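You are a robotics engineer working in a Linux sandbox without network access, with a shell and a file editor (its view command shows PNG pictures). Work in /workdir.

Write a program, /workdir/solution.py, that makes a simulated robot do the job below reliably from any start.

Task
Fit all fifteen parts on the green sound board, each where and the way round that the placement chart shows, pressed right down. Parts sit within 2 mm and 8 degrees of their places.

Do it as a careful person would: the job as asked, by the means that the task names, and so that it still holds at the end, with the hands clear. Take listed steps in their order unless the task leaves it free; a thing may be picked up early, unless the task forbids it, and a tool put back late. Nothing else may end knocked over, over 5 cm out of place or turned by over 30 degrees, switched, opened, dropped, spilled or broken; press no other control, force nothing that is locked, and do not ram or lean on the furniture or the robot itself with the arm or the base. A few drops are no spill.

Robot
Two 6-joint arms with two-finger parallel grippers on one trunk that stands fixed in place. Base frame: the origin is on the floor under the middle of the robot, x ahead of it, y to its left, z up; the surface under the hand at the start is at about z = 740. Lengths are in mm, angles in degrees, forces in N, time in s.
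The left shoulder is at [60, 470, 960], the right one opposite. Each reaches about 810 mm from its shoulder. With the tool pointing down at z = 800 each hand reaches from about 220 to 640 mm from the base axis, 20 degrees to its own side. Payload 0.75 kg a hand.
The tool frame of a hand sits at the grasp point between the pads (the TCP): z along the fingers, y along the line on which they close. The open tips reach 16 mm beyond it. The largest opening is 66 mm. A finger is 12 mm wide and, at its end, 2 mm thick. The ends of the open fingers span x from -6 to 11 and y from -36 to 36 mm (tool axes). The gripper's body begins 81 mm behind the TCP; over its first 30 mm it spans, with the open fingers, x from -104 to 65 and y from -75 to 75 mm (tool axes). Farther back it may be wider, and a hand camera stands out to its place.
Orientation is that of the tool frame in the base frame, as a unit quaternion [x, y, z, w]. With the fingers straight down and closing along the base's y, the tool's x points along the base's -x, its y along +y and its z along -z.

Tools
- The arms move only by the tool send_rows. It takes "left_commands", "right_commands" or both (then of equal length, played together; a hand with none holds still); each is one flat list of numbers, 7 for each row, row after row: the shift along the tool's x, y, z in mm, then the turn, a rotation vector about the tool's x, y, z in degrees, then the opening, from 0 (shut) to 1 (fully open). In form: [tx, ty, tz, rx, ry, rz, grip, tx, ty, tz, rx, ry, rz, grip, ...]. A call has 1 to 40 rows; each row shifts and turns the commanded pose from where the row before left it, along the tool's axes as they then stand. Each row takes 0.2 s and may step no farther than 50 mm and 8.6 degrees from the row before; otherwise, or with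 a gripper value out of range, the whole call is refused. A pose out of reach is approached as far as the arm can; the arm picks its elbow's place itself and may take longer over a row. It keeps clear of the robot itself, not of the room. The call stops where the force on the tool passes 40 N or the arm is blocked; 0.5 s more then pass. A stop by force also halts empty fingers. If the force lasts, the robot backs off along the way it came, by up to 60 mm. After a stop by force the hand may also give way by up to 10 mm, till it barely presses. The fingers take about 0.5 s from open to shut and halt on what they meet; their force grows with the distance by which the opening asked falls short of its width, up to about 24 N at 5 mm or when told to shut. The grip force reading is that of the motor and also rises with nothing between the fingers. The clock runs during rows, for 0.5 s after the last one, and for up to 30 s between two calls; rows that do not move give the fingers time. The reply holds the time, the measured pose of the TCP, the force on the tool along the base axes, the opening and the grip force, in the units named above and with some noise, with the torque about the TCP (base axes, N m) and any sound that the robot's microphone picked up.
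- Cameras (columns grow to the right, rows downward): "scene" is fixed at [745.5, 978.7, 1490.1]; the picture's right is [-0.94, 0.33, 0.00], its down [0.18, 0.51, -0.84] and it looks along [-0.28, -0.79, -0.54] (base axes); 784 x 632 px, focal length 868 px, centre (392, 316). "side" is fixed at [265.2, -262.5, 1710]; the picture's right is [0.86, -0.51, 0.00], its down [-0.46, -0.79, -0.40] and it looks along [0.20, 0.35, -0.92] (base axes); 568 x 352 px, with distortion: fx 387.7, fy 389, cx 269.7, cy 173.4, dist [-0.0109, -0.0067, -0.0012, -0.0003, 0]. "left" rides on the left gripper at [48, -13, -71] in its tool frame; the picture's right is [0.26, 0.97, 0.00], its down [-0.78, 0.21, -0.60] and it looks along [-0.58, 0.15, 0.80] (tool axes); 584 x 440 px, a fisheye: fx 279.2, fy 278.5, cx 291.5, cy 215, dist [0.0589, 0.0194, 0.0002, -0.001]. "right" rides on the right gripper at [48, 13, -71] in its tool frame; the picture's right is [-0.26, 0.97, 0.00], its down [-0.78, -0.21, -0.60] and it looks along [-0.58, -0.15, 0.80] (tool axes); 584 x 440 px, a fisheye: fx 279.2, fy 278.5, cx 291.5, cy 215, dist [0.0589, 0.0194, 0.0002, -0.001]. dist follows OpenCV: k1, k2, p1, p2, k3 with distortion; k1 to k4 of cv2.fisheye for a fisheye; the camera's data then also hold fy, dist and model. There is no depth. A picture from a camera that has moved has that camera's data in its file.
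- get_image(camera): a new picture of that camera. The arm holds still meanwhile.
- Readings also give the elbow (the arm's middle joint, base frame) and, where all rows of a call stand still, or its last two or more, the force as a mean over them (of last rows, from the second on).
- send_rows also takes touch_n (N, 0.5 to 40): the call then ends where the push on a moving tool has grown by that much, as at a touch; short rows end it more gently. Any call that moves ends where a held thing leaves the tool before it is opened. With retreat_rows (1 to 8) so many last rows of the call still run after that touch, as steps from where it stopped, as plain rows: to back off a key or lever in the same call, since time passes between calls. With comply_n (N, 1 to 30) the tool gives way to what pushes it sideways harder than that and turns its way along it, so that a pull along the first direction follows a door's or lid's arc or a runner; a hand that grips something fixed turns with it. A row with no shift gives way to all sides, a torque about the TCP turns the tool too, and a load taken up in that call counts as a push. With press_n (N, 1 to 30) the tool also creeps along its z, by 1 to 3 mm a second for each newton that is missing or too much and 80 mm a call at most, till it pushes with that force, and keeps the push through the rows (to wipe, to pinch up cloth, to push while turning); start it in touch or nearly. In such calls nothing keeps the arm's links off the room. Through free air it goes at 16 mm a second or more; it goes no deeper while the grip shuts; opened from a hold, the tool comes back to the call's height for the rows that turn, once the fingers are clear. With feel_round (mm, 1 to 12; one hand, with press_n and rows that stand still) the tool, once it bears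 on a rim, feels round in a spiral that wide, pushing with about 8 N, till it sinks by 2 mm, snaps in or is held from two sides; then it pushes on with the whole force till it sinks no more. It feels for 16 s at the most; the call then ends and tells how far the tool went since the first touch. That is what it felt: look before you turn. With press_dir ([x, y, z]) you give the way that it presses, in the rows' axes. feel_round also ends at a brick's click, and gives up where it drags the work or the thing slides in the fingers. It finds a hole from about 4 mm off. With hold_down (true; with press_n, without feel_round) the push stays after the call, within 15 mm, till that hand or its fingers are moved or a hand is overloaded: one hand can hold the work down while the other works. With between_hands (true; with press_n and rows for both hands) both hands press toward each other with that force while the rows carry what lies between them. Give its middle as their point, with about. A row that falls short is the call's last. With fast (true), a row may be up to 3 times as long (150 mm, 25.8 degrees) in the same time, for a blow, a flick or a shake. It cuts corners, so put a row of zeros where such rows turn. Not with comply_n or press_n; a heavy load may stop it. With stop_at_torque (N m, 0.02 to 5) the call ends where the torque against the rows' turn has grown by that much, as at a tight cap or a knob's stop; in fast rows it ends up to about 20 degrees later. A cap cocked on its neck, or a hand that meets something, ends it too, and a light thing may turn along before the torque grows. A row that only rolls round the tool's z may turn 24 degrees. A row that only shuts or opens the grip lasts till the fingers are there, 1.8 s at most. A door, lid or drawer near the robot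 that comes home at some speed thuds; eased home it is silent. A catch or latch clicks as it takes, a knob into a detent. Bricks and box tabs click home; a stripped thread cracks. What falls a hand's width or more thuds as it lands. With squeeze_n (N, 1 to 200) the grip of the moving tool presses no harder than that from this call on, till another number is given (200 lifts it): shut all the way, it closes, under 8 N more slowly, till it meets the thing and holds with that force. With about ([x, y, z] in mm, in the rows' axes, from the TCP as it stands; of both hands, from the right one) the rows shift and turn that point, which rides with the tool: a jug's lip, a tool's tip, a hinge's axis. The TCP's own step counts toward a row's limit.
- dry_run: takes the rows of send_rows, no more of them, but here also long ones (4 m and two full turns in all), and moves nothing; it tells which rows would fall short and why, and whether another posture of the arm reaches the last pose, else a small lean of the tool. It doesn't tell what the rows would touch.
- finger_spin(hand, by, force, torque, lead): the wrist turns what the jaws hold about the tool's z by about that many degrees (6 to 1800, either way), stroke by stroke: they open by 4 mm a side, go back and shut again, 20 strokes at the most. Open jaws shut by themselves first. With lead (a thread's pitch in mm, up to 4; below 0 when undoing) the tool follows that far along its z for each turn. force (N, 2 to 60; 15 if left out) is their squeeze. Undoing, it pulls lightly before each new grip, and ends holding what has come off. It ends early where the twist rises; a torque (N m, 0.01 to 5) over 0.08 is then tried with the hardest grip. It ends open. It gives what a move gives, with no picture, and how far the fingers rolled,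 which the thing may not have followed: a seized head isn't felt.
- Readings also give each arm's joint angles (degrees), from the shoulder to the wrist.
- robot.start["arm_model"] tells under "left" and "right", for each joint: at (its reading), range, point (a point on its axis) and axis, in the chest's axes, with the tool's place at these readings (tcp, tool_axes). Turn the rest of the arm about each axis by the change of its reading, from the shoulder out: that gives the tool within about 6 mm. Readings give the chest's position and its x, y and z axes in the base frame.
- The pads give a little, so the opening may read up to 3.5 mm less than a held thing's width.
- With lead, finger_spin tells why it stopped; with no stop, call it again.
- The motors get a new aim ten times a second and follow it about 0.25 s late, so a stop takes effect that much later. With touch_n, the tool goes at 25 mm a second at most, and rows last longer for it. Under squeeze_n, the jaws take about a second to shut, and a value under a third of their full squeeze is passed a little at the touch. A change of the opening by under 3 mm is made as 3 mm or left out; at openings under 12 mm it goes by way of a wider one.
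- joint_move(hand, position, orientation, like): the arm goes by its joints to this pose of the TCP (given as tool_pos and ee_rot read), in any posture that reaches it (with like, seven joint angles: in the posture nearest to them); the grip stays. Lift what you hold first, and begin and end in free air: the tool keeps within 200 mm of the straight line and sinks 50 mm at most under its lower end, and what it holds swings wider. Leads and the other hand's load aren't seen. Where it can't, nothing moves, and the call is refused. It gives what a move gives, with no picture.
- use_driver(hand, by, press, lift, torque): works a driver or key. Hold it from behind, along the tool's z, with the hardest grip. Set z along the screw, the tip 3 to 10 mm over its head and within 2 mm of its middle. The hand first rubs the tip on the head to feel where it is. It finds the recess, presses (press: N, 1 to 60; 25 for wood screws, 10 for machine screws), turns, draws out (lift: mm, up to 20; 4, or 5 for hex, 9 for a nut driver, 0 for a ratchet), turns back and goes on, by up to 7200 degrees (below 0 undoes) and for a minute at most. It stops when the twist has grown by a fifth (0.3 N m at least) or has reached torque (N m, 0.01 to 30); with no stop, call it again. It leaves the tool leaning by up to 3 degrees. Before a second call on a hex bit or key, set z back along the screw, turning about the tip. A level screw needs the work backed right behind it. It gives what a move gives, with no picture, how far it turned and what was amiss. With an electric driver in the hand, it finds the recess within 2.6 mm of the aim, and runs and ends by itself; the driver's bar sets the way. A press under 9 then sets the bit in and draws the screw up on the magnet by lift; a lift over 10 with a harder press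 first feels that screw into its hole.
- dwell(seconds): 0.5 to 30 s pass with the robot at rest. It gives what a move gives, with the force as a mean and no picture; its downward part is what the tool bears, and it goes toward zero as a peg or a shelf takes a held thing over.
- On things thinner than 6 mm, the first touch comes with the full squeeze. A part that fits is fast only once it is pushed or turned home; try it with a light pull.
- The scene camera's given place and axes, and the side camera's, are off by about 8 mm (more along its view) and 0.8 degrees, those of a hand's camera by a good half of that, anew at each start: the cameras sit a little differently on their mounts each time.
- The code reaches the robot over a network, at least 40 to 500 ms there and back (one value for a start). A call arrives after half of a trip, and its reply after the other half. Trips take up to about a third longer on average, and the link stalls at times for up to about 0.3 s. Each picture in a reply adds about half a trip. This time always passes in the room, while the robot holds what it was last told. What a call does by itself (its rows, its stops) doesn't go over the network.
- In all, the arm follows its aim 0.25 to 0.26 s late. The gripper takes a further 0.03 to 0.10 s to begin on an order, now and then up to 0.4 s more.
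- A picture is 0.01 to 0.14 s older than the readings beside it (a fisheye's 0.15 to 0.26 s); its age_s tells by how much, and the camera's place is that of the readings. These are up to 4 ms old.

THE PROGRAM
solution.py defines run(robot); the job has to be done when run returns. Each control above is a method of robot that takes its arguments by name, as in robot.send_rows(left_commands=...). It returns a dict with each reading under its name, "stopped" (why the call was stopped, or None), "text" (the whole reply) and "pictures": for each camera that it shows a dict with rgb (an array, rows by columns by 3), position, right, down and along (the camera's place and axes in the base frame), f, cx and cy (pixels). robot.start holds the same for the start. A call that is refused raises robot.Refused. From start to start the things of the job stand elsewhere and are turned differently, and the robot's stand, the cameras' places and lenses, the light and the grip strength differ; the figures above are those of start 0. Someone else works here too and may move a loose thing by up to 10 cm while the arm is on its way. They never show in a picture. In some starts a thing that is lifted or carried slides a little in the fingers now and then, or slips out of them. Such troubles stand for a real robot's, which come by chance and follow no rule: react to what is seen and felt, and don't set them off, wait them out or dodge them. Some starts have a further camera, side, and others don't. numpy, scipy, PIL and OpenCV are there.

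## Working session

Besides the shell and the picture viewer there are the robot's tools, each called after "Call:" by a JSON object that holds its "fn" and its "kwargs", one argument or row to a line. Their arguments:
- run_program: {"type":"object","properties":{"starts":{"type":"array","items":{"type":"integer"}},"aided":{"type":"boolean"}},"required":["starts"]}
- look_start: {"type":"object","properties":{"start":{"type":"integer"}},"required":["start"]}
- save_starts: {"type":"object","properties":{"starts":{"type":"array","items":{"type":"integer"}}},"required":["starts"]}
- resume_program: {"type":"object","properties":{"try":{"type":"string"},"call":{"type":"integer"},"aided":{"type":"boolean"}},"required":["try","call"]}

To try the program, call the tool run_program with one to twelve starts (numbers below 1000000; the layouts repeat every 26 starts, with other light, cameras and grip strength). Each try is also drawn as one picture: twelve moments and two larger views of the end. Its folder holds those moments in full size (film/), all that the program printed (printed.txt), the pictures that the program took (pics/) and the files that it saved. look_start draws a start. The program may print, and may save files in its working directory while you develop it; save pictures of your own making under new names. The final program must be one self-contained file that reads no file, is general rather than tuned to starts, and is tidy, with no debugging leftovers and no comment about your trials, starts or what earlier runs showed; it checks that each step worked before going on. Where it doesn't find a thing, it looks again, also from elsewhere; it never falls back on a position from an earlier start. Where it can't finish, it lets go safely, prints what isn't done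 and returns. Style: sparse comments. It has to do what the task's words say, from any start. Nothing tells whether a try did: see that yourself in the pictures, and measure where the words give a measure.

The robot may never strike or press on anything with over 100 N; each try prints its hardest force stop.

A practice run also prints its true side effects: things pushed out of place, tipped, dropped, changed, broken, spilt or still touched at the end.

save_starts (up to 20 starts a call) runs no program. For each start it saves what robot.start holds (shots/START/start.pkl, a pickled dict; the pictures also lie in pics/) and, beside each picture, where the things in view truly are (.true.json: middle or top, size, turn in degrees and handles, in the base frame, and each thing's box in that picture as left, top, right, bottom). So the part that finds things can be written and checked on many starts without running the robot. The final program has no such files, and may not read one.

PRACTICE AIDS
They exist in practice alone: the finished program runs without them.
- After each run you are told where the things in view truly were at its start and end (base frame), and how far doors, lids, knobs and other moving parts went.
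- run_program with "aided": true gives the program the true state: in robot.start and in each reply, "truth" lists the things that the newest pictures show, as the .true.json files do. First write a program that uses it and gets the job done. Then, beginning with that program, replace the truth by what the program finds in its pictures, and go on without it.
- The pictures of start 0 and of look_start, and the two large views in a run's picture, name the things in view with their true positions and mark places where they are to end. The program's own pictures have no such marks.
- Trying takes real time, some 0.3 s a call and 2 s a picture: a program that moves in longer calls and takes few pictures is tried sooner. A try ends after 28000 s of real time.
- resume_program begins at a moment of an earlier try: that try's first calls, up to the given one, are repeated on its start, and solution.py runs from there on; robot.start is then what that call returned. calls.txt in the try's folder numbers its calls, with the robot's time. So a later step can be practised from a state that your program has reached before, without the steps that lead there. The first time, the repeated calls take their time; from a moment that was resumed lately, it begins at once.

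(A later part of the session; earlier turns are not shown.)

```bash
cd /workdir && cat src/j_look.py
```

```text
# ---------------------------------------------------------------- looking and moving among the things

STANCES = np.array([leaning(a, lean, up) for a in range(0, 360, 15) for lean in range(0, 71, 10) for up in (0, 1)])
SURE = 600


def body_points(arm, q):
    """Points on the gripper, the forearm and what is held."""
    T, joints, _ = chain(arm.hand, q + arm.cal.zeros)
    points = (Space.POINTS + arm.opening * Space.SPREAD)[::3]
    points = np.vstack([points, arm.held.hull[::4]]) if arm.held else points
    forearm = np.linspace(joints[2], joints[3], 8)[:, None] + 30 * SLABS
    return apply(arm.cal.base, np.vstack([apply(T, points), *forearm]))


def within_reach(place):
    return place[0] > 250 and min(norm((place - shoulder(hand))[:2]) for hand in SIDE) < 765


def steepness(sights):
    return -np.arccos(-sights[:, 2]) * 1.5


def novelty(sights, views, target):
    """How much each line of sight adds to those of the views."""
    earlier = np.array([(target - v.T[:3, 3]) / norm(target - v.T[:3, 3]) for v in views])
    apart = np.arccos(np.clip(sights @ earlier.T, -1, 1)).min(1)
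    return 2 * np.minimum(apart, .95) - 4 * np.maximum(sights[:, 2] + .6, 0)


class Bench:
    """The arms, and what is known of the things on the table."""

    def __init__(self, robot):
        self.arms = [Arm(robot, hand) for hand in SIDE]
        self.fixtures, self.loose, self.unknown, self.seated = [], [], [], {}
        self.clutter, self.backdrop, self.surveys = relief([]) + 60, TABLE, 0
        self.board = self.atlas = None
        self.fixed_views = [View(d) for name, d in robot.start["pictures"].items() if name not in SIDE]

    def things(self, without=None):
        return [t for t in self.fixtures + self.loose + list(self.seated.values()) if t is not without]

    def space(self, without=None, besides=()):
        return Space(np.maximum(self.clutter, relief(self.things(without) + self.unknown + list(besides))))

    def other(self, arm):
        return self.arms[arm is self.arms[0]]

    def missing(self):
        wanted = collections.Counter(kind for name, (kind, _, _) in SLOTS.items() if name not in self.seated)
        return wanted - collections.Counter(part.kind for part in self.loose)

    def travel(self, arm, q, alone=True):
        """Go to these joint angles, with the shoulder raised on the way as far as the things and the other arm ask."""
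        other = self.other(arm)
        if alone and not other.parked:
            self.travel(other, other.REST, False)
        if leeway(q) < -2:
            raise Setback(f"out of the {arm.hand} arm's reach")
        space, others, ways = self.space(), cKDTree(body_points(other, other.q)), []
        for lift in (0, 4, 8, 14, 22, 32, 45):
            path = [np.clip(end - lift * np.eye(6)[1], LOW, HIGH) for end in (arm.q, q) if lift] + [q]
            samples = np.vstack([np.linspace(a, b, int(abs(b - a).max() / 4) + 2) for a, b in zip([arm.q] + path, path)])
            points = np.array([body_points(arm, k) for k in samples])
            room = np.minimum(space.over(points, 8), others.query(points, distance_upper_bound=99)[0] - 15).min(1)
            gone, left = (norm(points - points[i], axis=-1).max(1) for i in (0, -1))
            lack = (np.minimum(np.minimum(room[0] + .2 * gone, room[-1] + .2 * left) - 4, 40) - room).max()
            ways.append((lack, path, room.min() > min(room[0], room[-1], 10) - 6))
            if lack <= 0:
                break
        _, path, safe = min(ways, key=lambda way: way[0])
        if not safe:
            raise Setback(f"no clear way for the {arm.hand} arm")
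        arm.follow(path, 36 if arm.held else 48, 4)

    def vantages(self, arm, target, distances):
        """Joint angles from which the hand's camera sees the target, with the lines of sight and the distances."""
        mount = arm.cal.mount
        sights = np.tile(STANCES @ mount[:3, :3] @ [0, -.25, .968], (len(distances), 1))
        distances = np.repeat(distances, len(STANCES))
        poses = np.tile([frame(target - R @ mount[:3, 3], R) for R in STANCES], (len(distances) // len(STANCES), 1, 1))
        poses[:, :3, 3] -= sights * distances[:, None]
        q = arm.cal.joints(poses)
        good = (arm.cal.leeway(q) > 5) & (q[:, 2] > 35) & (q[:, 4] + arm.cal.zeros[4] > 15) & (sights[:, 2] < -.4)
        good[good] = Space(np.maximum(self.space().heights, self.backdrop)).room(poses[good], WIDEST, 14) > 16
        return q[good], sights[good], distances[good]

    def look_from(self, arm, q):
        arm.opening = WIDEST
        self.travel(arm, q)
        return arm.look()

    def look_at(self, target, distance, merit):
        """A picture of the target from about that distance, along a line of sight of high merit."""
        options = []
        for arm in self.arms:
            q, sights, far = self.vantages(arm, target, distance * np.array([1, 1.2, 1.5, 2]))
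            if len(q):
                ways, back = np.unique(sights.round(1), axis=0, return_inverse=True)
                value = merit(ways / norm(ways, axis=1, keepdims=True))[back.ravel()] - 1.5 * np.log(far)
                value -= abs(q - arm.q).max(1) / 350 + .4 * arm.parked
                options.append((value.max(), arm, q[value.argmax()]))
        if not options:
            raise Setback("a place could not be looked at")
        return self.look_from(*max(options, key=lambda option: option[0])[1:])

    def calibrate(self, arm, board, first):
        """Fit the arm's errors to sightings of the board from varied postures; the board's frame and the sightings."""
        q, sights, far = self.vantages(arm, board[:3, 3], np.arange(140, 340, 20))
        q = q[np.argsort(far / -sights[:, 2])]
        chosen, views = [], []
        for group in (q[abs(q[:, 5]) < 90], q[abs(q[:, 5]) >= 90]):
            near = group[:max(len(group) // 3, 12)]
            picks = list(near[:1])
            while 0 < len(picks) < 4:
                picks.append(near[np.min([norm((near - p) * [2, 1, 1, 1, 2, 1], axis=1) for p in picks], 0).argmax()])
            chosen += sorted(picks, key=lambda p: p[5])
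        for number, q in enumerate(chosen + list(q[1:25:4])):
            if number >= len(chosen) and len(arm.cal.sightings) >= 7:
                break
            view = self.look_from(arm, q)
            found = find_holes(view.at(inverse(board) @ view.T))
            if found:
                if first and not views:
                    board = frame(np.r_[(view.T @ inverse(found[0].T))[:2, 3], BOARD_TOP], board[:3, :3])
                views.append(found[0])
                arm.cal.sightings.append((arm.q, found[0].T))
                arm.cal.fit(board)
        return board, views

    def anchored(self, board):
        """The board's frame, and the arms fitted to it, with the shoulders put back where they belong."""
        left, right = (apply(arm.cal.base, shoulder(arm.hand)) for arm in self.arms)
        chest = frame((left + right) / 2 * [1, 1, 0], rz(heading(left - right) - 90))
        board = frame(shoulder("left") * X) @ inverse(chest) @ board
        for arm in self.arms:
            arm.cal.fit(board)
        return board

    def find_board(self):
        for arm in self.arms:
            self.travel(arm, arm.REST, False)
        views = self.fixed_views
        for _ in range(3):
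            board = max(map(spot_board, views), key=lambda guess: guess[0])[1]
            if board is not None:
                behind = (grid(*AREA, 1)[..., 0] - board[0, 3] - 125).astype(np.float32)
                self.clutter, self.backdrop = relief([]) + 60 + 200 * (behind > 0).astype(np.float32), TABLE + 1.3 * behind
                seen = []
                for arm in sorted(self.arms, key=lambda arm: norm(shoulder(arm.hand) - board[:3, 3])):
                    arm.cal = Calibration(arm.hand)
                    board, sightings = self.calibrate(arm, board, not seen)
                    seen += sightings
                if min(len(arm.cal.sightings) for arm in self.arms) >= 4:
                    self.board, self.atlas = self.anchored(board), Atlas(seen)
                    self.fixtures = [Thing("holder", HOLDER, self.board)]
                    return
            views = [self.look_at(np.array([500, y, TABLE]), 350, steepness) for y in (-250, 0, 250)]
        raise Setback("the sound board was not found")

    def inspect(self, place, kinds):
        """Look at the place from close by and several sides; the part that lies there, or None."""
        levels, beside_edge = footing(place, relief(self.fixtures))
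        target, things = np.r_[place[:2], np.mean(levels) + 8], self.things()
        views = [self.look_at(target, 125, steepness)]
        for _ in range(2):
            views.append(self.look_at(target, 125, lambda sights: novelty(sights, views, target)))
        fits = rough_fits(place, levels, beside_edge, views, things, kinds)
        if abs(fits[0][1].centre - place)[:2].max() > 10:
            fits = rough_fits(fits[0][1].centre, levels, beside_edge, views, things, kinds)
        if fits[0][0] <= 0:
            return None
        candidates = [thing for score, thing in fits[:5] if score > .7 * fits[0][0]]
        while True:
            part, _, lead, rival = recognise(candidates, beside_edge, views, things)
            if lead > SURE or len(views) == 5 or part.kind == rival.kind and part.kind in ROUND & EITHER_WAY:
                break
            candidates = [part, rival]
            views.append(self.look_at(part.centre, 125, lambda sights: 2 * telling(part, rival, sights)
                                      + .5 * novelty(sights, views, target)))
        patches = [facing(view, part, things, 5) for view in views]
        part = slide(levelled(part, levels), patches)
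        matches = [match(patch, part) for patch in patches]
        if max(max(matches), 2 * np.mean(matches)) > (2.3 if lead > SURE or levels[-1] > TABLE else 3.1):
            part.lead = lead
            self.loose.append(part)
            return part
        return None

    def survey(self):
        """Look over the table, keep the parts that still lie where they did, and search for the others."""
        rng = np.random.default_rng(self.surveys)
        way = np.r_[rng.normal(size=2) * .4 * (self.surveys > 0), -1]
        targets = [(-170, -320), (110, -320), (110, -110), (-170, -110), (-170, 110), (110, 110), (110, 320), (-170, 320)]
        views = [self.look_at(np.r_[self.board[:2, 3] + target + rng.normal(size=2) * 25 * (self.surveys > 0), TABLE],
                              280, lambda sights: 3 * sights @ way / norm(way)) for target in targets]
        self.surveys += 1
        self.fixtures[1:] = find_pads(views)
        gone = [part for part in self.loose if sum(match(facing(view, part, self.things(part)), part)
                                                   for view in nearest(views, part.centre, 15)[:2]) < 1]
        self.loose = [part for part in self.loose if part not in gone]
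        self.clutter, spots = odd_places(views, self.things())
        spots = [(mass, place) for mass, place in spots if within_reach(place)]
        self.unknown = [Thing("unknown", LUMP, frame(place)) for mass, place in spots if mass > .45]
        hints = [(1, part.centre) for part in gone] + red_spot(views, self.things()) * self.missing()["voice module"]
        empty = []
        for mass, place in hints + spots:
            if not self.missing() or len(empty) == 6:
                break
            if (any(norm((place - t.centre)[:2]) < 16 for t in self.loose + list(self.seated.values()))
                    or any(norm(place - other) < 28 for other in empty)):
                continue
            near = nearest(views, place, 20)[:3]
            if not near or mass < .5 and rough_fits(place, *footing(place, relief(self.fixtures)), near, self.things(),
                                                    self.missing())[0][0] < 50:
                continue
            try:
                if not self.inspect(place, {SLOTS[name][0] for name in SLOTS if name not in self.seated}):
                    empty.append(place)
            except Setback as setback:
                print(setback)
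        known = self.loose + list(self.seated.values())
        self.unknown = [t for t in self.unknown if all(norm((t.centre - p.centre)[:2]) > 22 for p in known)]
```

```bash
cd /workdir && cat src/h_arm.py && cat xlog.py && cat x14.py 2>/dev/null; cat x13.py; cat t_fake2.py; cat ed.py
```

```text
# ---------------------------------------------------------------- an arm

class Setback(Exception):
    """A step did not work; the arm is where the step left it."""


class Arm:
    """Moves by joint angles, allowing for the joints' sag, play and give."""

    PLAY = np.array([.125, .85, .32, .1, .19, .13])
    SAG = np.array([0, -.45, .1, 0, 0, 0])
    STIFFNESS = np.array([43, 265, 227, 30, 37, 10.0])
    REST = np.array([0, -10, 100, 0, 85, 0.0])

    def __init__(self, robot, hand):
        self.robot, self.hand, self.cal = robot, hand, Calibration(hand)
        self.opening, self.snapped, self.held, self.origin, self.tints = WIDEST, False, None, None, []
        self.read(robot.start)
        self.aim, self.slack = self.q.copy(), np.zeros(6)
        camera = fk(hand, self.q) @ nominal_mount(hand)
        self.camera_bias = np.array(robot.start["pictures"][hand]["position"]) - camera[:3, 3]

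    def read(self, reply):
        h = self.hand
        T = frame(reply[h + "_tool_pos"], Rotation.from_quat(reply[h + "_ee_rot"]).as_matrix())
        self.q = self.cal.polish(np.array(reply[h + "_joint angles"])[[0, 1, 3, 4, 5, 6]], T)
        self.width = reply[h + "_width"]
        self.snapped |= "snap" in reply.get("text", "")

    @property
    def pose(self):
        return self.cal.tool(self.q)

    @property
    def parked(self):
        return abs(self.q - self.REST).max() < 8

    def rows_to(self, aim, pace):
        count = int(abs(aim - self.aim).max() / 12) + 1
        while True:
            poses = [fk(self.hand, q) for q in np.linspace(self.aim, aim, count + 1)]
            steps = [inverse(a) @ b for a, b in zip(poses, poses[1:])]
            rows = [np.r_[s[:3, 3], turn_of(s[:3, :3]), self.opening / WIDEST] for s in steps]
            excess = max(max(norm(r[:3]) / pace, norm(r[3:6]) / 8.5) for r in rows)
            if excess <= 1:
                return rows
            count = int(count * excess) + 1

    def send(self, aims, pace=48, rest=0):
        rows = []
        for aim in aims:
            rows += self.rows_to(aim, pace)
            self.aim = aim
        rows += [np.r_[np.zeros(6), self.opening / WIDEST]] * rest
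        for i in range(0, len(rows), 40):
            reply = self.robot.send_rows(**{self.hand + "_commands": np.ravel(rows[i:i + 40]).round(5).tolist()})
            self.read(reply)
            if reply["stopped"]:
                self.aim, self.slack = self.q.copy(), np.zeros(6)
                raise Setback(f"the {self.hand} arm stopped: {reply['stopped']}")

    def wait(self, seconds):
        self.read(self.robot.dwell(seconds=seconds))

    def grip(self, opening):
        self.opening = min(opening, WIDEST)
        self.send([], rest=3)

    def follow(self, path, pace=48, rest=3):
        """Go through these joint angles, each joint led by as much as it trails now."""
        if np.isnan(path).any() or leeway(path[-1]) < min(leeway(self.q), 0) - 2:
            raise Setback(f"out of the {self.hand} arm's reach")
        aims, last, lead = [], self.q, self.aim - self.q - self.slack
        for q in path:
            self.slack = np.where(abs(q - last) > .1, np.sign(q - last) * self.PLAY, self.slack)
            aims.append(q + lead + self.slack)
            last = q
        self.send(aims, pace, rest)
        self.aim, off = self.q + self.SAG + self.slack, gap(self.pose, self.cal.tool(last))
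        if norm(off[:3]) > 30 or norm(off[3:]) > 6:
            raise Setback(f"the {self.hand} arm did not get where it was sent")

    def straight(self, T, pace=12, rest=3):
        start = self.pose
        way = gap(T, start)
        shares = np.linspace(0, 1, int(norm(way[:3]) / 12) + 2)[1:]
        self.follow([self.cal.joints(nudged(start, way * share)) for share in shares], pace, rest)

    def glide(self, shift):
        """A small shift, ordered as a pure translation that also takes up the joints' play."""
        per_mm = np.linalg.solve(jacobian(self.hand, self.aim), np.eye(6)[:, :3])
        effect = self.cal.base[:3, :3] @ jacobian(self.hand, self.q + self.cal.zeros)[:3]
        order = np.zeros(3)
        for _ in range(150):
            wound = self.slack + per_mm @ order
            miss = shift - effect @ (wound - np.clip(wound, -.9 * self.PLAY, .9 * self.PLAY)
                                     - self.slack + np.clip(self.slack, -.9 * self.PLAY, .9 * self.PLAY))
            if norm(miss) < .12:
                break
            order += .5 * miss
        aim = ik(self.hand, shifted(fk(self.hand, self.aim), order))
        if np.isnan(aim).any():
            raise Setback(f"out of the {self.hand} arm's reach")
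        self.slack = np.clip(self.slack + aim - self.aim, -self.PLAY, self.PLAY)
        self.send([aim], rest=2)

    def lower(self, point, target):
        """Bring a point of the tool down on the target in ever smaller steps; the height left when it stalls."""
        lost, waits, touching = 0, 0, self.aim
        out = (target - shoulder(self.hand)) * [1, 1, 0]
        out /= norm(out)
        for _ in range(20):
            miss = target - apply(self.pose, point)
            if miss[2] > -.45 or lost > 6.5:
                break
            drop, side = max(-.42 * miss[2], .9), .65 * miss * [1, 1, 0] + .08 * out
            if miss[2] > -3.2 and norm(miss[:2]) > .6 and waits < 5:
                drop, waits = 0, waits + 1
            # The shoulder has much play, so a step inward must also sink for it not to reverse.
            drop = min(max(drop, -1.7 * side @ out), -miss[2])
            self.glide(side + out * max(-side @ out - drop / 1.7, 0) - drop * Z)
            lost = max(lost + drop - (target - apply(self.pose, point))[2] + miss[2], 0)
            touching = self.aim if lost < 2.5 else touching
        if lost > 4.5:
            self.send([touching], rest=1)
        return (apply(self.pose, point) - target)[2]

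    def caught(self):
        """Lift gently; whether what is held stays down."""
        aim, slack, before = self.aim, self.slack, self.pose
        self.glide(9 * Z)
        if (self.pose - before)[2, 3] > 3:
            return False
        self.send([aim], rest=2)
        self.slack = slack
        return True

    def look(self):
        view = View(self.robot.get_image(camera=self.hand)["pictures"][self.hand])
        read = shifted(view.T, -self.camera_bias) @ inverse(nominal_mount(self.hand))
        self.q = self.cal.polish(self.q, read)
        self.tints.append(view.gains / view.gains[1])
        view.gains = view.gains[1] * np.median(self.tints, 0)
        view.T, view.free = self.pose @ self.cal.mount, clear_pixels(view, self.cal.mount, self.width)
        return view


class Push:
    """Bears down with a point of an arm's tool, kept over a target, till a snap is heard."""

    def __init__(self, arm, point, target):
        self.arm, self.point, self.target, self.axes = arm, point, target, arm.pose[:3, :3]
        self.lead, self.aside, self.force, self.twist = arm.aim - arm.q, np.zeros(3), 1.5, 0
        self.deepest = self.depth

    @property
    def depth(self):
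        return (self.target - apply(self.arm.pose, self.point))[2]

    def bear(self, twist):
        """Push, turned by the twist about the upright; whether the point sank."""
        arm, self.deepest = self.arm, max(self.deepest, self.depth)
        self.aside += .5 * (self.target - apply(arm.pose, self.point)) * [1, 1, 0]
        self.aside /= max(norm(self.aside) / 3, 1)
        place = self.target + self.aside - (self.deepest + 1) * Z
        turns = [rz(t) @ self.axes for t in np.linspace(self.twist, twist, int(abs(twist - self.twist) / 1.6) + 2)]
        path = arm.cal.joints(np.array([frame(place - R @ self.point, R) for R in turns]))
        if arm.snapped or np.isnan(path).any():
            return False
        give = np.degrees(np.degrees(jacobian(arm.hand, path[-1])[2]) / 1000 * (1 - self.force) / arm.STIFFNESS)
        aims, way = path + self.lead + give, path[-1] - path[0]
        play = np.where(abs(way) > .1, np.sign(way) * arm.PLAY - arm.slack, 0)
        turning = list(aims[1:] + play) if twist != self.twist else []
        if not turning or leeway(aims).min() > -1:
            arm.send(np.minimum(turning + [aims[-1]], HIGH + 1), rest=2)
            self.twist = twist
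        return self.depth > self.deepest + .5

    def sink(self, most, deepest=PIN + 2):
        """Push ever harder up to this force, but gently while the point sinks, since the soft arm would shoot aside."""
        while self.depth < deepest and not self.arm.snapped:
            if not self.bear(self.twist):
                if self.force >= most:
                    return
                self.force = min(self.force + (2 if self.force < 5 else 1), most)

    def ease(self):
        self.arm.send([self.arm.q + self.lead], rest=1)


# ---- development wrapper
import pickle, time, traceback, os
class Stop(BaseException): pass
LOG = dict(views=[], events=[], states={}, moves=[])
CFG = dict(steps=99, setbacks=8, restore=None, minutes=100)
ST = dict(n=0, t=0, truth=[], t0=time.time(), job=None, steps=0, setbacks=0, pictures=None)
np.set_printoptions(precision=1, suppress=True, linewidth=200)
_print = print
def say(*a):
    with open('log.txt', 'a') as f: _print(f"[{ST['n']} {(time.time() - ST['t0']) / 60:.0f}m]", *a, file=f)
def print(*a, **k): say('!!', *a)
def plain(t): return t and (t.kind, t.T.copy(), t.lead)
def ev(kind, **k): LOG['events'].append(dict(k, what=kind, n=ST['n'], t=ST['t']))
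class Spy:
    def __init__(s, r): s.r, s.start, s.Refused = r, r.start, r.Refused
    def send_rows(s, **k):
        ST['n'] += 1; r = s.r.send_rows(**k); ST['t'] = r['time_s']; h = list(k)[0][:-9]
        LOG['moves'].append((ST['n'], h, r['time_s'], r[h + '_tool_pos'], r[h + '_contact_force'], r[h + '_width'], r['stopped'], [l for l in r['text'].split('\n') if 'heard' in l]))
        if 'short' in r['text']: say('short', [l for l in r['text'].split('\n') if 'short' in l])
        if 'heard' in r['text'] and 'snap' not in r['text']: say('heard', LOG['moves'][-1][-1])
        return r
    def dwell(s, **k):
        ST['n'] += 1; return s.r.dwell(**k)
    def get_image(s, **k):
        ST['n'] += 1; r = s.r.get_image(**k); ST['truth'] = r.get('truth', []); return r
def wrap_(cls, name, after=None, before=None):
    f = getattr(cls, name) if cls else globals()[name]
    def g(*a, **k):
        if before: before(*a, **k)
        r = f(*a, **k)
        try: after and after(r, *a, **k)
        except Exception as e: say('LOGBUG', name, repr(e))
        return r
    setattr(cls, name, g) if cls else globals().__setitem__(name, g)
def face(t):
    u = t.T[2, :3]; return f'tilt {np.degrees(np.arccos(np.clip(u[2], -1, 1))):.0f} roll {heading(-u):.0f} yaw {heading(t.T[:3, 2] if abs(u[2]) < .8 else t.T[:3, 0]):.0f}'
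def state(j):
    return dict(n=ST['n'], board=j.board, marks=(j.atlas.marks, j.atlas.patterns) if not LOG['states'] else None, clutter=j.clutter[::2, ::2].astype(np.float16), order=list(j.order), surveys=j.surveys,
                lists={k: [plain(t) for t in getattr(j, k)] for k in ('fixtures', 'loose', 'unknown')}, seated={k: plain(t) for k, t in j.seated.items()},
                arms=[dict(x=a.cal.x, q=a.q, aim=a.aim, slack=a.slack, opening=a.opening, camera_bias=a.camera_bias, width=a.width) for a in j.arms])
def thing_(p): return Thing(p[0], dict(PARTS, holder=HOLDER, pad=PAD, unknown=LUMP)[p[0]], *p[1:])
def restore(j, S, marks):
    j.board, j.order, j.surveys = S['board'], S['order'], max(S['surveys'], 2); j.atlas = Atlas.__new__(Atlas); j.atlas.marks, j.atlas.patterns = marks
    j.clutter = S['clutter'].astype(np.float32).repeat(2, 0).repeat(2, 1)[:-1, :-1]
    for k, l in S['lists'].items(): setattr(j, k, [thing_(p) for p in l])
    j.seated = {k: thing_(p) for k, p in S['seated'].items()}
    for a, d in zip(j.arms, S['arms']): d = dict(d); a.cal.set(d.pop('x')); a.__dict__.update(d)
def on_look(v, arm):
    LOG['views'].append(dict(n=ST['n'], hand=arm.hand, T=v.T, q=arm.q.copy(), width=arm.width, truth=ST['truth'], tools={a.hand: a.pose for a in ST['job'].arms},
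                             widths={a.hand: a.width for a in ST['job'].arms}, held={a.hand: plain(a.held) for a in ST['job'].arms}, things=[plain(t) for t in ST['job'].things()]))
wrap_(Arm, 'look', on_look)
wrap_(Bench, '__init__', before=lambda s, r: ST.update(job=s))
wrap_(Bench, 'calibrate', lambda r, s, arm, *a: say('cal', arm.hand, len(r[1]), len(arm.cal.sightings), r[0][:2, 3], abs(arm.cal.misses(r[0])).max(0).round(2).tolist() if r[1] else ''))
wrap_(None, 'recognise', lambda r, *a: ST.update(rec=(int(r[1]), int(r[2]), r[3].kind, len(a[2]))))
wrap_(None, 'match', lambda r, *a: ST.setdefault('m', []).append(round(float(r), 1)))
def on_inspect(r, s, place, kinds):
    ev('inspect', place=place, part=plain(r))
    if not r or ST['steps'] or ST['rec'][1] < 600 and r.kind not in ROUND & EITHER_WAY: say('inspect', (place - s.board[:3, 3]).round(), r and (r.kind, face(r)), ST.get('rec'), ST.get('m', [])[-3:])
wrap_(Bench, 'inspect', on_inspect, lambda *a: ST.update(rec=None))
wrap_(Bench, 'survey', lambda r, s: say('survey', dict(s.missing()), len(s.fixtures), [(t.centre - s.board[:3, 3])[:2].round().tolist() for t in s.unknown]))
def on_step(s, name, step, part):
    if ST['steps'] >= CFG['steps'] or time.time() - ST['t0'] > 60 * CFG['minutes']: raise Stop
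    ST['steps'] += 1; LOG['states'][ST['n']] = state(s); T = part.T @ step.grasp
    ev('step', name=name, part=plain(part), grasp=step.grasp, goal=step.goal, hand=step.arm.hand, last=step.last, opening=step.opening, release=step.release)
    say(name, 'FIT' if step.last else 'via', step.arm.hand, f'cost {step.cost:.1f} lean {np.degrees(np.arccos(-T[2, 2])):.0f} open {step.opening:.0f} at', (part.centre - s.board[:3, 3]).round(), face(part))
wrap_(Job, 'carry_out', before=on_step)
wrap_(Job, 'pick', lambda r, s, part, step: (ev('picked', origin=step.arm.origin, part=plain(part), held=plain(step.arm.held), width=step.arm.width), CFG.get('verbose') and say(' picked', 'width', step.arm.width, round(np.ptp(step.arm.held.hull[:, 1]), 1), 'off', gap(step.arm.origin, part.T @ step.grasp))))
def on_hold(r, held, shots):
    ev('hold', before=plain(held), after=plain(r), shots=len(shots)); d = np.r_[r.centre - held.centre, gap(r.T, held.T)[3:]]
    if CFG.get('verbose') or abs(d[:3]).max() > 2 or abs(d[3:]).max() > 6: say(' show', d)
wrap_(None, 'fit_held', on_hold)
wrap_(Job, 'confirm', lambda r, s, part, step: (ev('confirm', ok=r, before=ST['was'], after=plain(part)), (CFG.get('verbose') or not r) and say(' confirm', r, gap(part.T, ST['was'][1]), ST['m'][0])), lambda s, part, step: ST.update(was=plain(part), m=[]))
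wrap_(Atlas, 'correct', lambda r, s, v: (ev('atlas', before=v.T, after=r.T), CFG.get('verbose') and say(' atlas', gap(r.T, v.T))))
def on_lower(r, arm, point, target):
    ev('lower', left=r, miss=apply(arm.pose, point) - target)
    if r > .8 or CFG.get('verbose') or norm((apply(arm.pose, point) - target)[:2]) > 1: say(' lower', apply(arm.pose, point) - target)
wrap_(Arm, 'lower', on_lower)
_bear = Push.bear
def bear_(p, twist):
    was = p.arm.snapped; r = _bear(p, twist)
    if not was: p.__dict__.setdefault('out', []).append((p.force, p.twist, *(apply(p.arm.pose, p.point) - p.target), p.arm.width))
    return r
Push.bear = bear_
def on_ease(r, p):
    out = getattr(p, 'out', []); ev('push', out=out, snapped=p.arm.snapped); t = [0] + [o[1] for o in out]
    say(' push' if p.arm.held else ' PRESS', 'SNAP' if p.arm.snapped else 'no', ' '.join((f'({o[1]:g})' if o[1] != a else '') + f'{-o[4]:.1f}' for o, a in zip(out, t)), 'F', out and out[-1][0], 'xy', out and (rz(-heading(p.axes[:, 2])) @ out[-1][2:5])[:2], f'q2 {p.arm.q[1]:.0f}')
wrap_(Push, 'ease', on_ease)
wrap_(Job, 'stands', lambda r, s, seat, views: (ev('stands', name=seat.kind, ok=r), r or say(' stands', seat.kind, r)))
wrap_(Job, 'bare', lambda r, s, seat, views: r and say(' bare', seat.kind))
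wrap_(Job, 'unplug', lambda r, s, arm, part, origin: say(' unplug', r, (arm.pose - origin)[:3, 3], arm.width))
wrap_(Arm, 'caught', lambda r, a: say(' caught', r))
def on_recover(s):
    ST['setbacks'] += 1
    if ST['setbacks'] > CFG['setbacks']: raise Stop
wrap_(Job, 'recover', before=on_recover)
_run = run
def run(robot):
    if CFG['restore']:
        S, marks = pickle.loads(CFG['restore']); ST['n'] = S['n']; robot.start.setdefault('pictures', {})
        for h in SIDE: robot.start['pictures'].setdefault(h, dict(position=[0, 0, 0]))
        survey, regret = Bench.survey, Job.regret
        Bench.find_board = lambda s: restore(s, S, marks)
        Job.rank = lambda s: 0
    if CFG.get('first'): Job.rank = lambda s: s.order.sort(key=lambda n: (CFG['first'] + [n]).index(n))
    try: _run(Spy(robot))
    except Stop: say('stopped early')
    except Exception: print(traceback.format_exc()[-900:])
    finally:
        j = ST['job']; say('end; seated', len(j.seated)); _print('seated', len(j.seated), 'steps', ST['steps'], 'setbacks', ST['setbacks'], f"{(time.time() - ST['t0']) / 60:.0f} min")
        if j.atlas: LOG['marks'] = (j.atlas.marks, j.atlas.patterns); LOG['states'][ST['n']] = state(j); LOG['cal'] = {a.hand: a.cal.x for a in j.arms}
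        pickle.dump(LOG, open('log.pkl', 'wb'))

KIND={'amplifier module':'amplifier','audio transformer':'transformer','buzzer':'buzzer','choke coil':'choke','film capacitor':'film cap','large capacitor':'large cap','power jack':'jack','relay':'relay','small capacitor':'small cap','terminal block':'terminal','voice module':'voice module','volume control':'volume'}
def work(j):
    T0=j.arms[0].robot.start['truth']
    j.find_board(); j.clutter=np.maximum(relief([])+22,j.clutter*(j.clutter>900))
    nominal=min([(522,-20),(522,-120)],key=lambda b:norm(j.board[:2,3]-b));off=j.board[:3,3]-np.r_[nominal,754]
    ts=[t for t in T0+ST['truth'] if t['name'] in KIND and t['name']!='voice module' and t['centre'][2]>754]
    t=min(ts,key=lambda t:abs(t['centre'][1]-nominal[1]))
    kind=KIND[t['name']];R=rz(t['yaw']+90)
    part=Thing(kind,PARTS[kind],frame(np.array(t['centre'])+off-R@PARTS[kind].middle,R));j.loose.append(part)
    j.clutter[cells(grid(-80,80,-80,80,.7)+part.centre)]=752
    frames,widths,fees,az=grasps(kind,0)
    cost,op=j.space(part).costs(j.arms,part.T@frames,widths,True);cost=cost+fees+.03*widths+.1*(frames[:,:3,:3]@TIP+frames[:,:3,3])[:,2]
    a,g=np.unravel_index(cost.argmin(),cost.shape);arm=j.arms[a];goal=part.T@frames[g]
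    say(kind,t,arm.hand,cost.min(),'lean',np.degrees(np.arccos(-goal[2,2])),'tip',apply(frames[g],TIP),'az',az[g])
    v=j.look_from(arm,arm.cal.joints(shifted(goal,HOVER*Z)));v.slack=.1
    part.T=relocated(part,v,j.things(part))[0].T;goal=part.T@frames[g]
    def tr():
        arm.look();return [(np.array(u['centre'])-t['centre'],u['yaw']-t['yaw'],u['tilt'],u['foot_top_z']) for u in ST['truth'] if u['name']==t['name'] and norm(np.array(u['centre'])-t['centre'])<90]
    def act(T,F,lead,pace=15):
        q=arm.cal.joints(T)
        if np.isnan(q).any(): return say('nan')
        give=np.degrees(np.degrees(F@jacobian(arm.hand,q)[:3])/1000/arm.STIFFNESS)
        arm.send([np.minimum(q+lead+give,HIGH+1)],pace=pace,rest=2)
    for F in (7,11,14):
        try:
            arm.opening=op[g]+2;arm.straight(shifted(goal,14*Z));arm.lower(TIP,apply(goal,TIP));arm.grip(0)
            origin=arm.pose;lead=arm.aim-arm.q-2*arm.slack*[0,1,1,0,0,0];say('gripped',F,arm.width,tr())
            for k in range(5):
                act(origin if not k else shifted(origin,(arm.pose-origin)[2,3]*Z),F*Z,lead,4);z0=(arm.pose-origin)[:3,3]
                r=arm.robot.r.dwell(seconds=25);arm.read(r)
                say(F,z0.round(2).tolist(),(arm.pose-origin)[:3,3].round(2).tolist(),arm.width,r[arm.hand+'_contact_force'],tr())
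                if arm.width<3: break
            act(arm.pose,0*Z,arm.SAG)
        except Setback as e: say(str(e)[:90],tr())
        arm.grip(op[g]+6);arm.straight(shifted(arm.pose,25*Z))
    raise Stop
Job.work=work

_ins, _bear2, _seat_of, _check, _lay = Job.insert, Push.bear, Job.seat_of, Job.check_board, Job.lay_aside
def seed(s): return int(abs(s.arms[0].robot.start['pictures']['scene']['position'][0]) * 10)
def insert(s, arm, name):
    rng = np.random.default_rng([seed(s), list(SLOTS).index(name)]); first = name not in ST.setdefault('tried', set()); ST['tried'].add(name)
    u, limit = rng.random(), rng.uniform(2.4, 4.4); ST['limit'] = 99
    if first and u < (.3 if name[0] in 'JBV' else .08): ST['limit'] = limit; say('FORCED partial', name, round(limit, 1))
    elif first and u > .975: say('FORCED put back'); ST['nolay'] = 1; s.show(arm); raise Setback('forced')
    return _ins(s, arm, name)
def lay_aside(s, arm, name):
    if ST.pop('nolay', 0): raise Setback('forced no place')
    return _lay(s, arm, name)
def seat_of(s, name):
    seat = _seat_of(s, name)
    return seat.turned(rz(180)) if name == 'J1' and seed(s) % 4 == 0 and not ST.get('checked') else seat
def check_board(s):
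    if not ST.get('checked') and seed(s) % 4 == 0 and 'J1' in s.seated: say('FORCED jack flip'); s.seated['J1'] = _seat_of(s, 'J1')
    ST['checked'] = 1
    return _check(s)
Job.insert, Job.seat_of, Job.check_board, Job.lay_aside = insert, seat_of, check_board, lay_aside
Push.bear = lambda p, t: False if p.arm.held and p.depth > ST.get('limit', 99) else _bear2(p, t)
import sys;sys.argv=['x'];__name__='x';exec(open('/workdir/fake.py').read())
import os;os.chdir('/tmp');open('log.txt','w')
exec(open('/workdir/xlog.py').read());exec(open('/workdir/x13.py').read());CFG.update(verbose=1)
robot=Fake(2,{});robot.start['pictures'].setdefault('scene',dict(robot.start['pictures']['left']))
def fb(j):
    j.board=robot.B;j.fixtures=robot.fixed[:3];j.loose=[p.at(p.T) for p in robot.parts];j.clutter=layout(2)[3]
    for p in j.loose: p.lead=2000
    j.atlas=Atlas.__new__(Atlas);j.atlas.marks,j.atlas.patterns=pickle.load(open('/workdir/runs/024_start2/log.pkl','rb'))['marks']
    j.surveys=2;j.order=['J1','BZ1']
Job.find_board=fb;Job.rank=lambda s:0;seed=lambda s:8
_sr=robot.send_rows
robot.send_rows=lambda **k:{'time_s':0,'text':'','left_contact_force':0,'right_contact_force':0,**_sr(**k)}
robot.Refused=getattr(robot,'Refused',IOError)
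run(robot)
def sub(f, a, b, n=1):
    p='/workdir/'+(f if '/' in f or f in ('xlog.py','dev.py','fake.py') else 'src/'+f); s=open(p).read()
    assert s.count(a)>=1 and (n==0 or s.count(a)==n), (f, a[:60], s.count(a))
    open(p,'w').write(s.replace(a,b))
def between(f, start, end, new):
    p='/workdir/'+(f if '/' in f or f in ('xlog.py','dev.py','fake.py') else 'src/'+f); s=open(p).read()
    i=s.index(start); j=s.index(end,i+1) if end else len(s)
    open(p,'w').write(s[:i]+new+s[j:])
```

```bash
cd /workdir && cat src/g_bench.py | sed -n 1,285p
```

```text
# ---------------------------------------------------------------- what lies on the table

AREA = (220, 800, -680, 560)


def clear_pixels(view, mount, width):
    """Where a hand camera sees past its own fingers."""
    pixels = np.indices(view.free.shape)[::-1, ::4, ::4].transpose(1, 2, 0) + 1.5
    hidden = gripper(width).cast(np.eye(4), mount[:3, 3], view.at(mount).rays(pixels))[1] >= 0
    hidden |= norm(pixels - view.c, axis=-1) > 1.17 * view.f[0]
    hidden = cv2.dilate(hidden.astype(np.uint8), np.ones((3, 3)))
    return view.free & (1 - cv2.resize(hidden, view.free.shape[::-1], interpolation=cv2.INTER_NEAREST))


def cells(points):
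    """Indices into a map of the area with one cell a millimetre."""
    i = np.clip(points[..., 0] - AREA[0] + .5, 0, AREA[1] - AREA[0])
    j = np.clip(points[..., 1] - AREA[2] + .5, 0, AREA[3] - AREA[2])
    return i.astype(int), j.astype(int)


def relief(things):
    """Map of the heights of the things' tops."""
    heights = np.full((AREA[1] - AREA[0] + 1, AREA[3] - AREA[2] + 1), TABLE, np.float32)
    for thing in things:
        corners = apply(thing.T, thing.shape.corners)
        low, high = np.floor(corners.min(0)), np.ceil(corners.max(0))
        points, eye = grid(low[0], high[0], low[1], high[1], 1, TABLE), thing.centre + 3000 * Z
        depth = thing.shape.cast(thing.T, eye, points - eye)[0]
        heights[cells(points)] = np.maximum(heights[cells(points)], eye[2] - depth * (eye[2] - TABLE))
    return heights


def find_pads(views):
    points, votes = grid(*AREA, 3, TABLE + 12), 0
    for view in views:
        r, g, b = (view.sample(points) * view.gains).transpose(2, 0, 1)
        pale = (np.minimum(g, b) > 115) & (r > .75 * g)
        votes = votes + (2. * pale - 1) * view.sample(points, view.free) * 300 / norm(points - view.T[:3, 3], axis=-1)
    offsets, scores = grid(-117, 117, -117, 117, 3), []
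    for yaw in range(-90, 90, 3):
        outside = (abs(offsets @ rz(yaw))[..., :2] - PAD.high[:2]).max(-1)
        inner, rim = outside < 0, (outside >= 0) & (outside < 12)
        scores.append(cv2.filter2D(np.tanh(votes), -1, inner / inner.sum() - rim / rim.sum()))
    scores, pads = np.array(scores), []
    while len(pads) < 2 and scores.max() > 1.2:
        k, i, j = np.unravel_index(scores.argmax(), scores.shape)
        pad = Thing("pad", PAD, frame(points[i, j] - 12 * Z, rz(3 * k - 90)))
        scores[:, norm(points - points[i, j], axis=-1) < 95] = 0
        patches = [facing(v, pad, [], 8) for v in nearest(views, pad.centre, 60)[:4]]
        pads.append(slide(pad, patches, 1.2))
    return pads


def nearest(views, point, radius):
    """The views that show the place, the best first."""
    rated = [(norm(v.T[:3, 3] - point) / (v.sees(point, radius) + .01) ** 2, v) for v in views]
    return [v for rate, v in sorted(rated, key=lambda r: r[0]) if rate < 900]


def slide(thing, patches, step=.4):
    """The thing shifted and turned on the level till it fits the pictures."""
    def vary(x):
        return thing.moved([x[0], x[1], 0, 0, 0, x[2]])
    return vary(align(patches, vary, [4, 4, 8], [step, step, 2], 8))


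def strangeness(views, points, things):
    """Positive where the pictures agree that something unknown is at the points; and how well they see there."""
    total, weights = 0, 1e-6
    for view in views:
        patch = Patch(view, points, things)
        weight = patch.valid * (250 / norm(patch.rays, axis=-1)) ** 2
        total, weights = total + weight * np.clip(1.5 - patch.known, -6, 2.5), weights + weight
    return total / weights, weights


def odd_places(views, things):
    """Guessed heights of the big unknown things, and the small unknown spots with their strength, strongest first."""
    points = grid(*AREA, 2)
    points[..., 2] = relief(things)[::2, ::2] + 6
    odd, weights = strangeness(views, points, things)
    mask = ((odd > 0) | (weights < .2)).astype(np.uint8)
    big = cv2.morphologyEx(cv2.morphologyEx(mask, cv2.MORPH_CLOSE, disc(2)), cv2.MORPH_OPEN, disc(9))
    _, labels, stats, _ = cv2.connectedComponentsWithStats(big)
    big[stats[labels, cv2.CC_STAT_AREA] < 700] = 0
    # What stands at the back, such as the chart, may lean away and rise behind its foot.
    behind = np.maximum.accumulate(big * (points[..., 0] > 640)).cumsum(0).astype(np.float32)
    behind = cv2.dilate(behind, np.ones((1, 13)))
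    big |= behind > 0
    clutter = TABLE + big * np.minimum(20 + np.maximum(4.4 * cv2.distanceTransform(big, cv2.DIST_L2, 5), 2.6 * behind), 220)
    mass = blur((mask & (1 - cv2.dilate(big, disc(2)))).astype(np.float32), 3) * np.minimum(weights, 1)
    spots = []
    while mass.max() > .12 and len(spots) < 40:
        spots.append((mass.max(), points[np.unravel_index(mass.argmax(), mass.shape)]))
        mass[norm((points - spots[-1][1])[..., :2], axis=-1) < 20] = 0
    return clutter.repeat(2, 0).repeat(2, 1)[:-1, :-1], spots


def red_spot(views, things):
    """Where on the pads a thin red board shows best."""
    points, red = grid(*AREA, 2, TABLE + 34), 0
    for view in views:
        logs = np.log(view.sample(points) * view.gains + 12)
        steep = (view.T[2, 3] - points[..., 2]) / norm(view.T[:3, 3] - points, axis=-1)
        red = red + (likelihood(logs, *COLOURS["red"]) > 2) * view.sample(points, view.free) * steep ** 6
    red = blur(red * (abs(relief(things)[::2, ::2] - TABLE - PAD.high[2]) < 1), 4)
    return [(1, points[np.unravel_index(red.argmax(), red.shape)] - 16 * Z)] * int(red.max() > .005)


def relocated(part, view, things):
    """The part where one picture shows it, near where it was thought to be, and how well it matches there."""
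    wide = facing(view, part, things, 14, 1.6)
    moved = climb(lambda x: part.moved([x[0], x[1], 0, 0, 0, x[2]]), [wide], [3, 3, 4], 6)
    fits = [slide(start, [facing(view, start, things, 5)]) for start in (part, moved)]
    stays, moves = rate([wide], fits)
    best = fits[int(moves > stays + .06 * abs(stays))]
    return best, match(wide, best)


@functools.cache
def lying(kind, roll):
    """A part's axes on its side, with the face up that a hand leaning toward that azimuth is on."""
    shape = PARTS[kind]
    return max((ry(90 + tilt) @ rz(-roll) for tilt in range(-18, 19)),
               key=lambda R: ((shape.hull - Z * shape.high[2] / 2) @ R[2]).min())


def resting(kind, R, place):
    """The part with these axes, its body over the place and its lowest point at the place's height."""
    shape = PARTS[kind]
    p = place - R[:, 2] * shape.high[2] / 2
    return Thing(kind, shape, frame([p[0], p[1], place[2] - (shape.hull @ R[2]).min()], R))


def footing(place, heights):
    """The levels on which a part may rest at the place, and whether it may lean on an edge."""
    near, around = (heights[cells(grid(-r, r, -r, r, 4) + place)] for r in (4, 20))
    levels = [level for level in (TABLE, TABLE + PAD.high[2], BOARD_TOP) if (abs(near - level) < 1).any()]
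    return levels or [BOARD_TOP], np.ptp(around) > 5


def rough_fits(place, levels, beside_edge, views, things, kinds):
    """The best fit near the place for each way that each kind can rest, the best first."""
    step, reach = 1.5, 7
    points = grid(-33, 33, -33, 33, step) + np.r_[place[:2], np.mean(levels) + 8]
    patches, inner = [Patch(view, points, things) for view in views], len(points) - 2 * reach
    windows = [np.lib.stride_tricks.sliding_window_view(p.evidence, (inner, inner), (1, 2))
               .reshape(len(COLOURS), -1, inner * inner) for p in patches]
    fits = []
    for kind, level in itertools.product(kinds, levels):
        rolls = range(0, 180 if kind in EITHER_WAY else 360, 45 if kind in ROUND else 90)
        rests = [(lying(kind, roll), 0) for roll in (rolls[:1] if kind in ROUND & EITHER_WAY else rolls)]
        if beside_edge and level == levels[0]:
            rests += [(ry(24) @ R, 0) for R, _ in rests]
        upright = [(np.eye(3), PIN)] if level > TABLE + 5 else [(np.eye(3), 0)] * (kind == "buzzer")
        for R, sunk in rests + [(rx(180), 0)] + upright:
            tries = [resting(kind, rz(yaw) @ R, np.r_[place[:2], level - sunk]) for yaw in range(0, 360, 18)]
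            frames, total = np.array([t.T for t in tries]), 0
            for patch, window in zip(patches, windows):
                depth, facet = PARTS[kind].cast(frames, patch.eye, patch.rays[reach:-reach, reach:-reach])
                colours = np.where(patch.eye[2] + depth * patch.rays[0, 0, 2] > level - 1, facet // 8, -1)
                for c in set(PARTS[kind].colours):
                    total = total + (colours == c).reshape(len(tries), -1).astype(np.float32) @ window[c].T
            k, i, j = np.unravel_index(total.argmax(), (len(tries), 2 * reach + 1, 2 * reach + 1))
            fits.append((total.max(), tries[k].moved([(i - reach) * step, (j - reach) * step, 0, 0, 0, 0])))
    return sorted(fits, key=lambda fit: -fit[0])


def refined(thing, views, things, rounds=7):
    patches = [facing(view, thing, things, 5) for view in views]
    return thing.moved(align(patches, thing.moved, [2, 2, 2, 5, 5, 5], [.4, .4, .4, 2, 2, 2], rounds))


def same_pose(a, b):
    turns = [np.eye(3), rz(180)] if a.kind in EITHER_WAY else [np.eye(3)]
    return a.kind == b.kind and min(norm(turn_of(a.T[:3, :3].T @ b.T[:3, :3] @ R)) for R in turns) < 35


def look_alikes(thing):
    turns = list(Rotation.create_group("O").as_matrix())
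    if thing.kind in ROUND:
        turns = [R @ rz(roll) for R in (np.eye(3), rx(180)) for roll in range(0, 360, 12)]
    return [thing.turned(R) for R in turns]


def settle(thing, patches, beside_edge):
    """The thing slid, turned and rolled as its support allows till its colours fit."""
    across = np.cross(Z, thing.T[:3, 2]) * beside_edge

    def vary(x):
        return thing.turned(rz(x[4] * (thing.kind in ROUND))).moved([*x[:3], *(x[3] * Z + x[5] * across)])
    return climb(vary, patches, [1.5, 1.5, .3 + beside_edge, 8, 20, 6])


def recognise(candidates, beside_edge, views, things):
    """The part that explains the pictures best, its score, and its lead over the next best, which is also given."""
    around = Thing("", Shape(rod("mat", 17, 17)), frame(candidates[0].centre))
    coarse, fine = ([facing(view, around, things, 2, size) for view in views] for size in (2.6, .9))
    climbed = [settle(thing, coarse, beside_edge) for thing in candidates]
    scores = np.array([rate(coarse, [thing])[0] for thing in climbed])
    rated, seen = [], []
    for k in np.argsort(-scores)[:3]:
        if scores[k] >= scores.max() - .15 * abs(scores.max()) and not any(same_pose(climbed[k], t) for t in seen):
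            seen.append(refined(climbed[k], views, things))
            alike = [t for t in look_alikes(seen[-1]) if t.hull[:, 2].min() > TABLE - 4] + seen[-1:]
            alike = [alike[i] for i in np.argsort(-rate(coarse, alike))[:12]]
            rated += zip(rate(fine, alike), alike)
    for _ in range(2):
        score, best = max(rated, key=lambda r: r[0])
        rival_score, rival = max([r for r in rated if not same_pose(r[1], best)] + [(0, best)], key=lambda r: r[0])
        for thing in (best, rival):
            if not any(thing is t for t in seen):
                seen.append(refined(thing, views, things, 4))
                rated = [r for r in rated if r[1] is not thing] + [(rate(fine, seen[-1:])[0], seen[-1])]
    return best, score, score - rival_score, rival


def levelled(part, levels):
    """The part put square on its support, where it nearly is so."""
    roll = heading(-part.T[2, :3])
    roll = round(roll) if part.kind in ROUND else 90 * round(roll / 90)
    up = max((lying(part.kind, roll % 360)[2], Z, -Z), key=lambda up: up @ part.T[2, :3])
    tilt = np.degrees(np.cross(part.T[:3, :3] @ up, Z))
    square = part.moved(np.r_[0, 0, 0, tilt])
    drop = min((square.hull[:, 2].min() - level + sunk for level in levels for sunk in (0, PIN * (up[2] > .99))), key=abs)
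    return square.moved([0, 0, -drop, 0, 0, 0]) if norm(tilt) < 7 and abs(drop) < 2.5 else part


def telling(a, b, sights):
    """For each line of sight, how differently the two things look along it."""
    counts = []
    for sight in sights:
        eye, across = a.centre - 150 * sight, np.linalg.svd(sight[None])[2][1:]
        rays = 150 * sight + grid(-18, 18, -18, 18, 1.2)[..., :2] @ across
        one, other = (t.shape.cast(t.T, eye, rays)[1] // 8 for t in (a, b))
        counts.append((one != other).sum())
    return np.array(counts) / (max(counts) + 1)


# ---------------------------------------------------------------- a part in the hand, in the tool's frame

def squeezed(held, width):
    """The part once the fingers have squared and centred it; they may have passed its pins or its chip by."""
    closing = held.T[1, :3]
    normal = np.round(closing / abs(closing).max() * .5001)
    if held.kind in ROUND and not normal[2]:
        normal = np.r_[closing[:2], 0] / norm(closing[:2])
    held = held.moved(np.r_[0, 0, 0, np.degrees(np.cross(held.T[:3, :3] @ normal, Y))])
    spans = held.hull, held.hull[held.shape.hull[:, 2] > -1], apply(held.T, outline(held.shape.pieces[0]))
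    across = min((span[:, 1] for span in spans[:2 + (held.kind == "amplifier")]), key=lambda y: abs(np.ptp(y) - width - 1))
    return held.moved([0, -(across.max() + across.min()) / 2, 0, 0, 0, 0]), np.ptp(across)


def slipped(held, x):
    return held.turned(rz(x[3] * (held.kind in ROUND))).moved([x[0], x[4], x[1], x[5], x[2], x[6]])


def align_held(held, shots):
    """The part lined up with the shots, and patches of them that are put right."""
    patches = [facing(view, held, things, 5) for view, things in shots]
    x = align(patches, lambda x: slipped(held, x), [2, 2, 5, 10, .25, .7, .7], [.4, .4, 2, 4, .4, 2, 2], 8)
    held = slipped(held, x)
    return held, [facing(view.at(shifted(view.T, -p.shift)), held, things, 5) for (view, things), p in zip(shots, patches)]


def best_alike(held, patches):
    """The way round in which the part fits the patches best, and its score."""
    alike = [t for t in look_alikes(held) if abs(np.ptp(t.hull[:, 1]) - np.ptp(held.hull[:, 1])) < 2.5]
    leads = np.array([rate([patch], alike) - rate([patch], [held]) for patch in patches])
    bonus = [np.clip(held.lead, 250, 1200) * same_pose(t, held) + 60 * np.allclose(t.T, held.T) for t in alike]
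    # The hand's own camera looks against the light, so each of the other pictures must agree to a change.
    best = alike[np.where(leads[1:].min(0) > -150, leads.sum(0) + bonus, -np.inf).argmax()]
    return best, rate(patches, [best])[0]


def fit_held(held, shots):
    """The part as these views, each with the things round it, show it in the fingers."""
    coarse = [facing(view, held, things, 12, 1.6) for view, things in shots]
    found = climb(lambda x: slipped(held, np.r_[x, 0, 0, 0]), coarse, [2.5, 2.5, 10, 8], 7)
    apart = norm(gap(found.T, held.T) / [1, 1, 1, 4, 4, 4]) > 2
    fits, scores = zip(*(best_alike(*align_held(start, shots)) for start in [held, found][:1 + apart]))
    return align_held(fits[int(scores[-1] > scores[0] + .06 * abs(scores[0]))], shots)[0]
```

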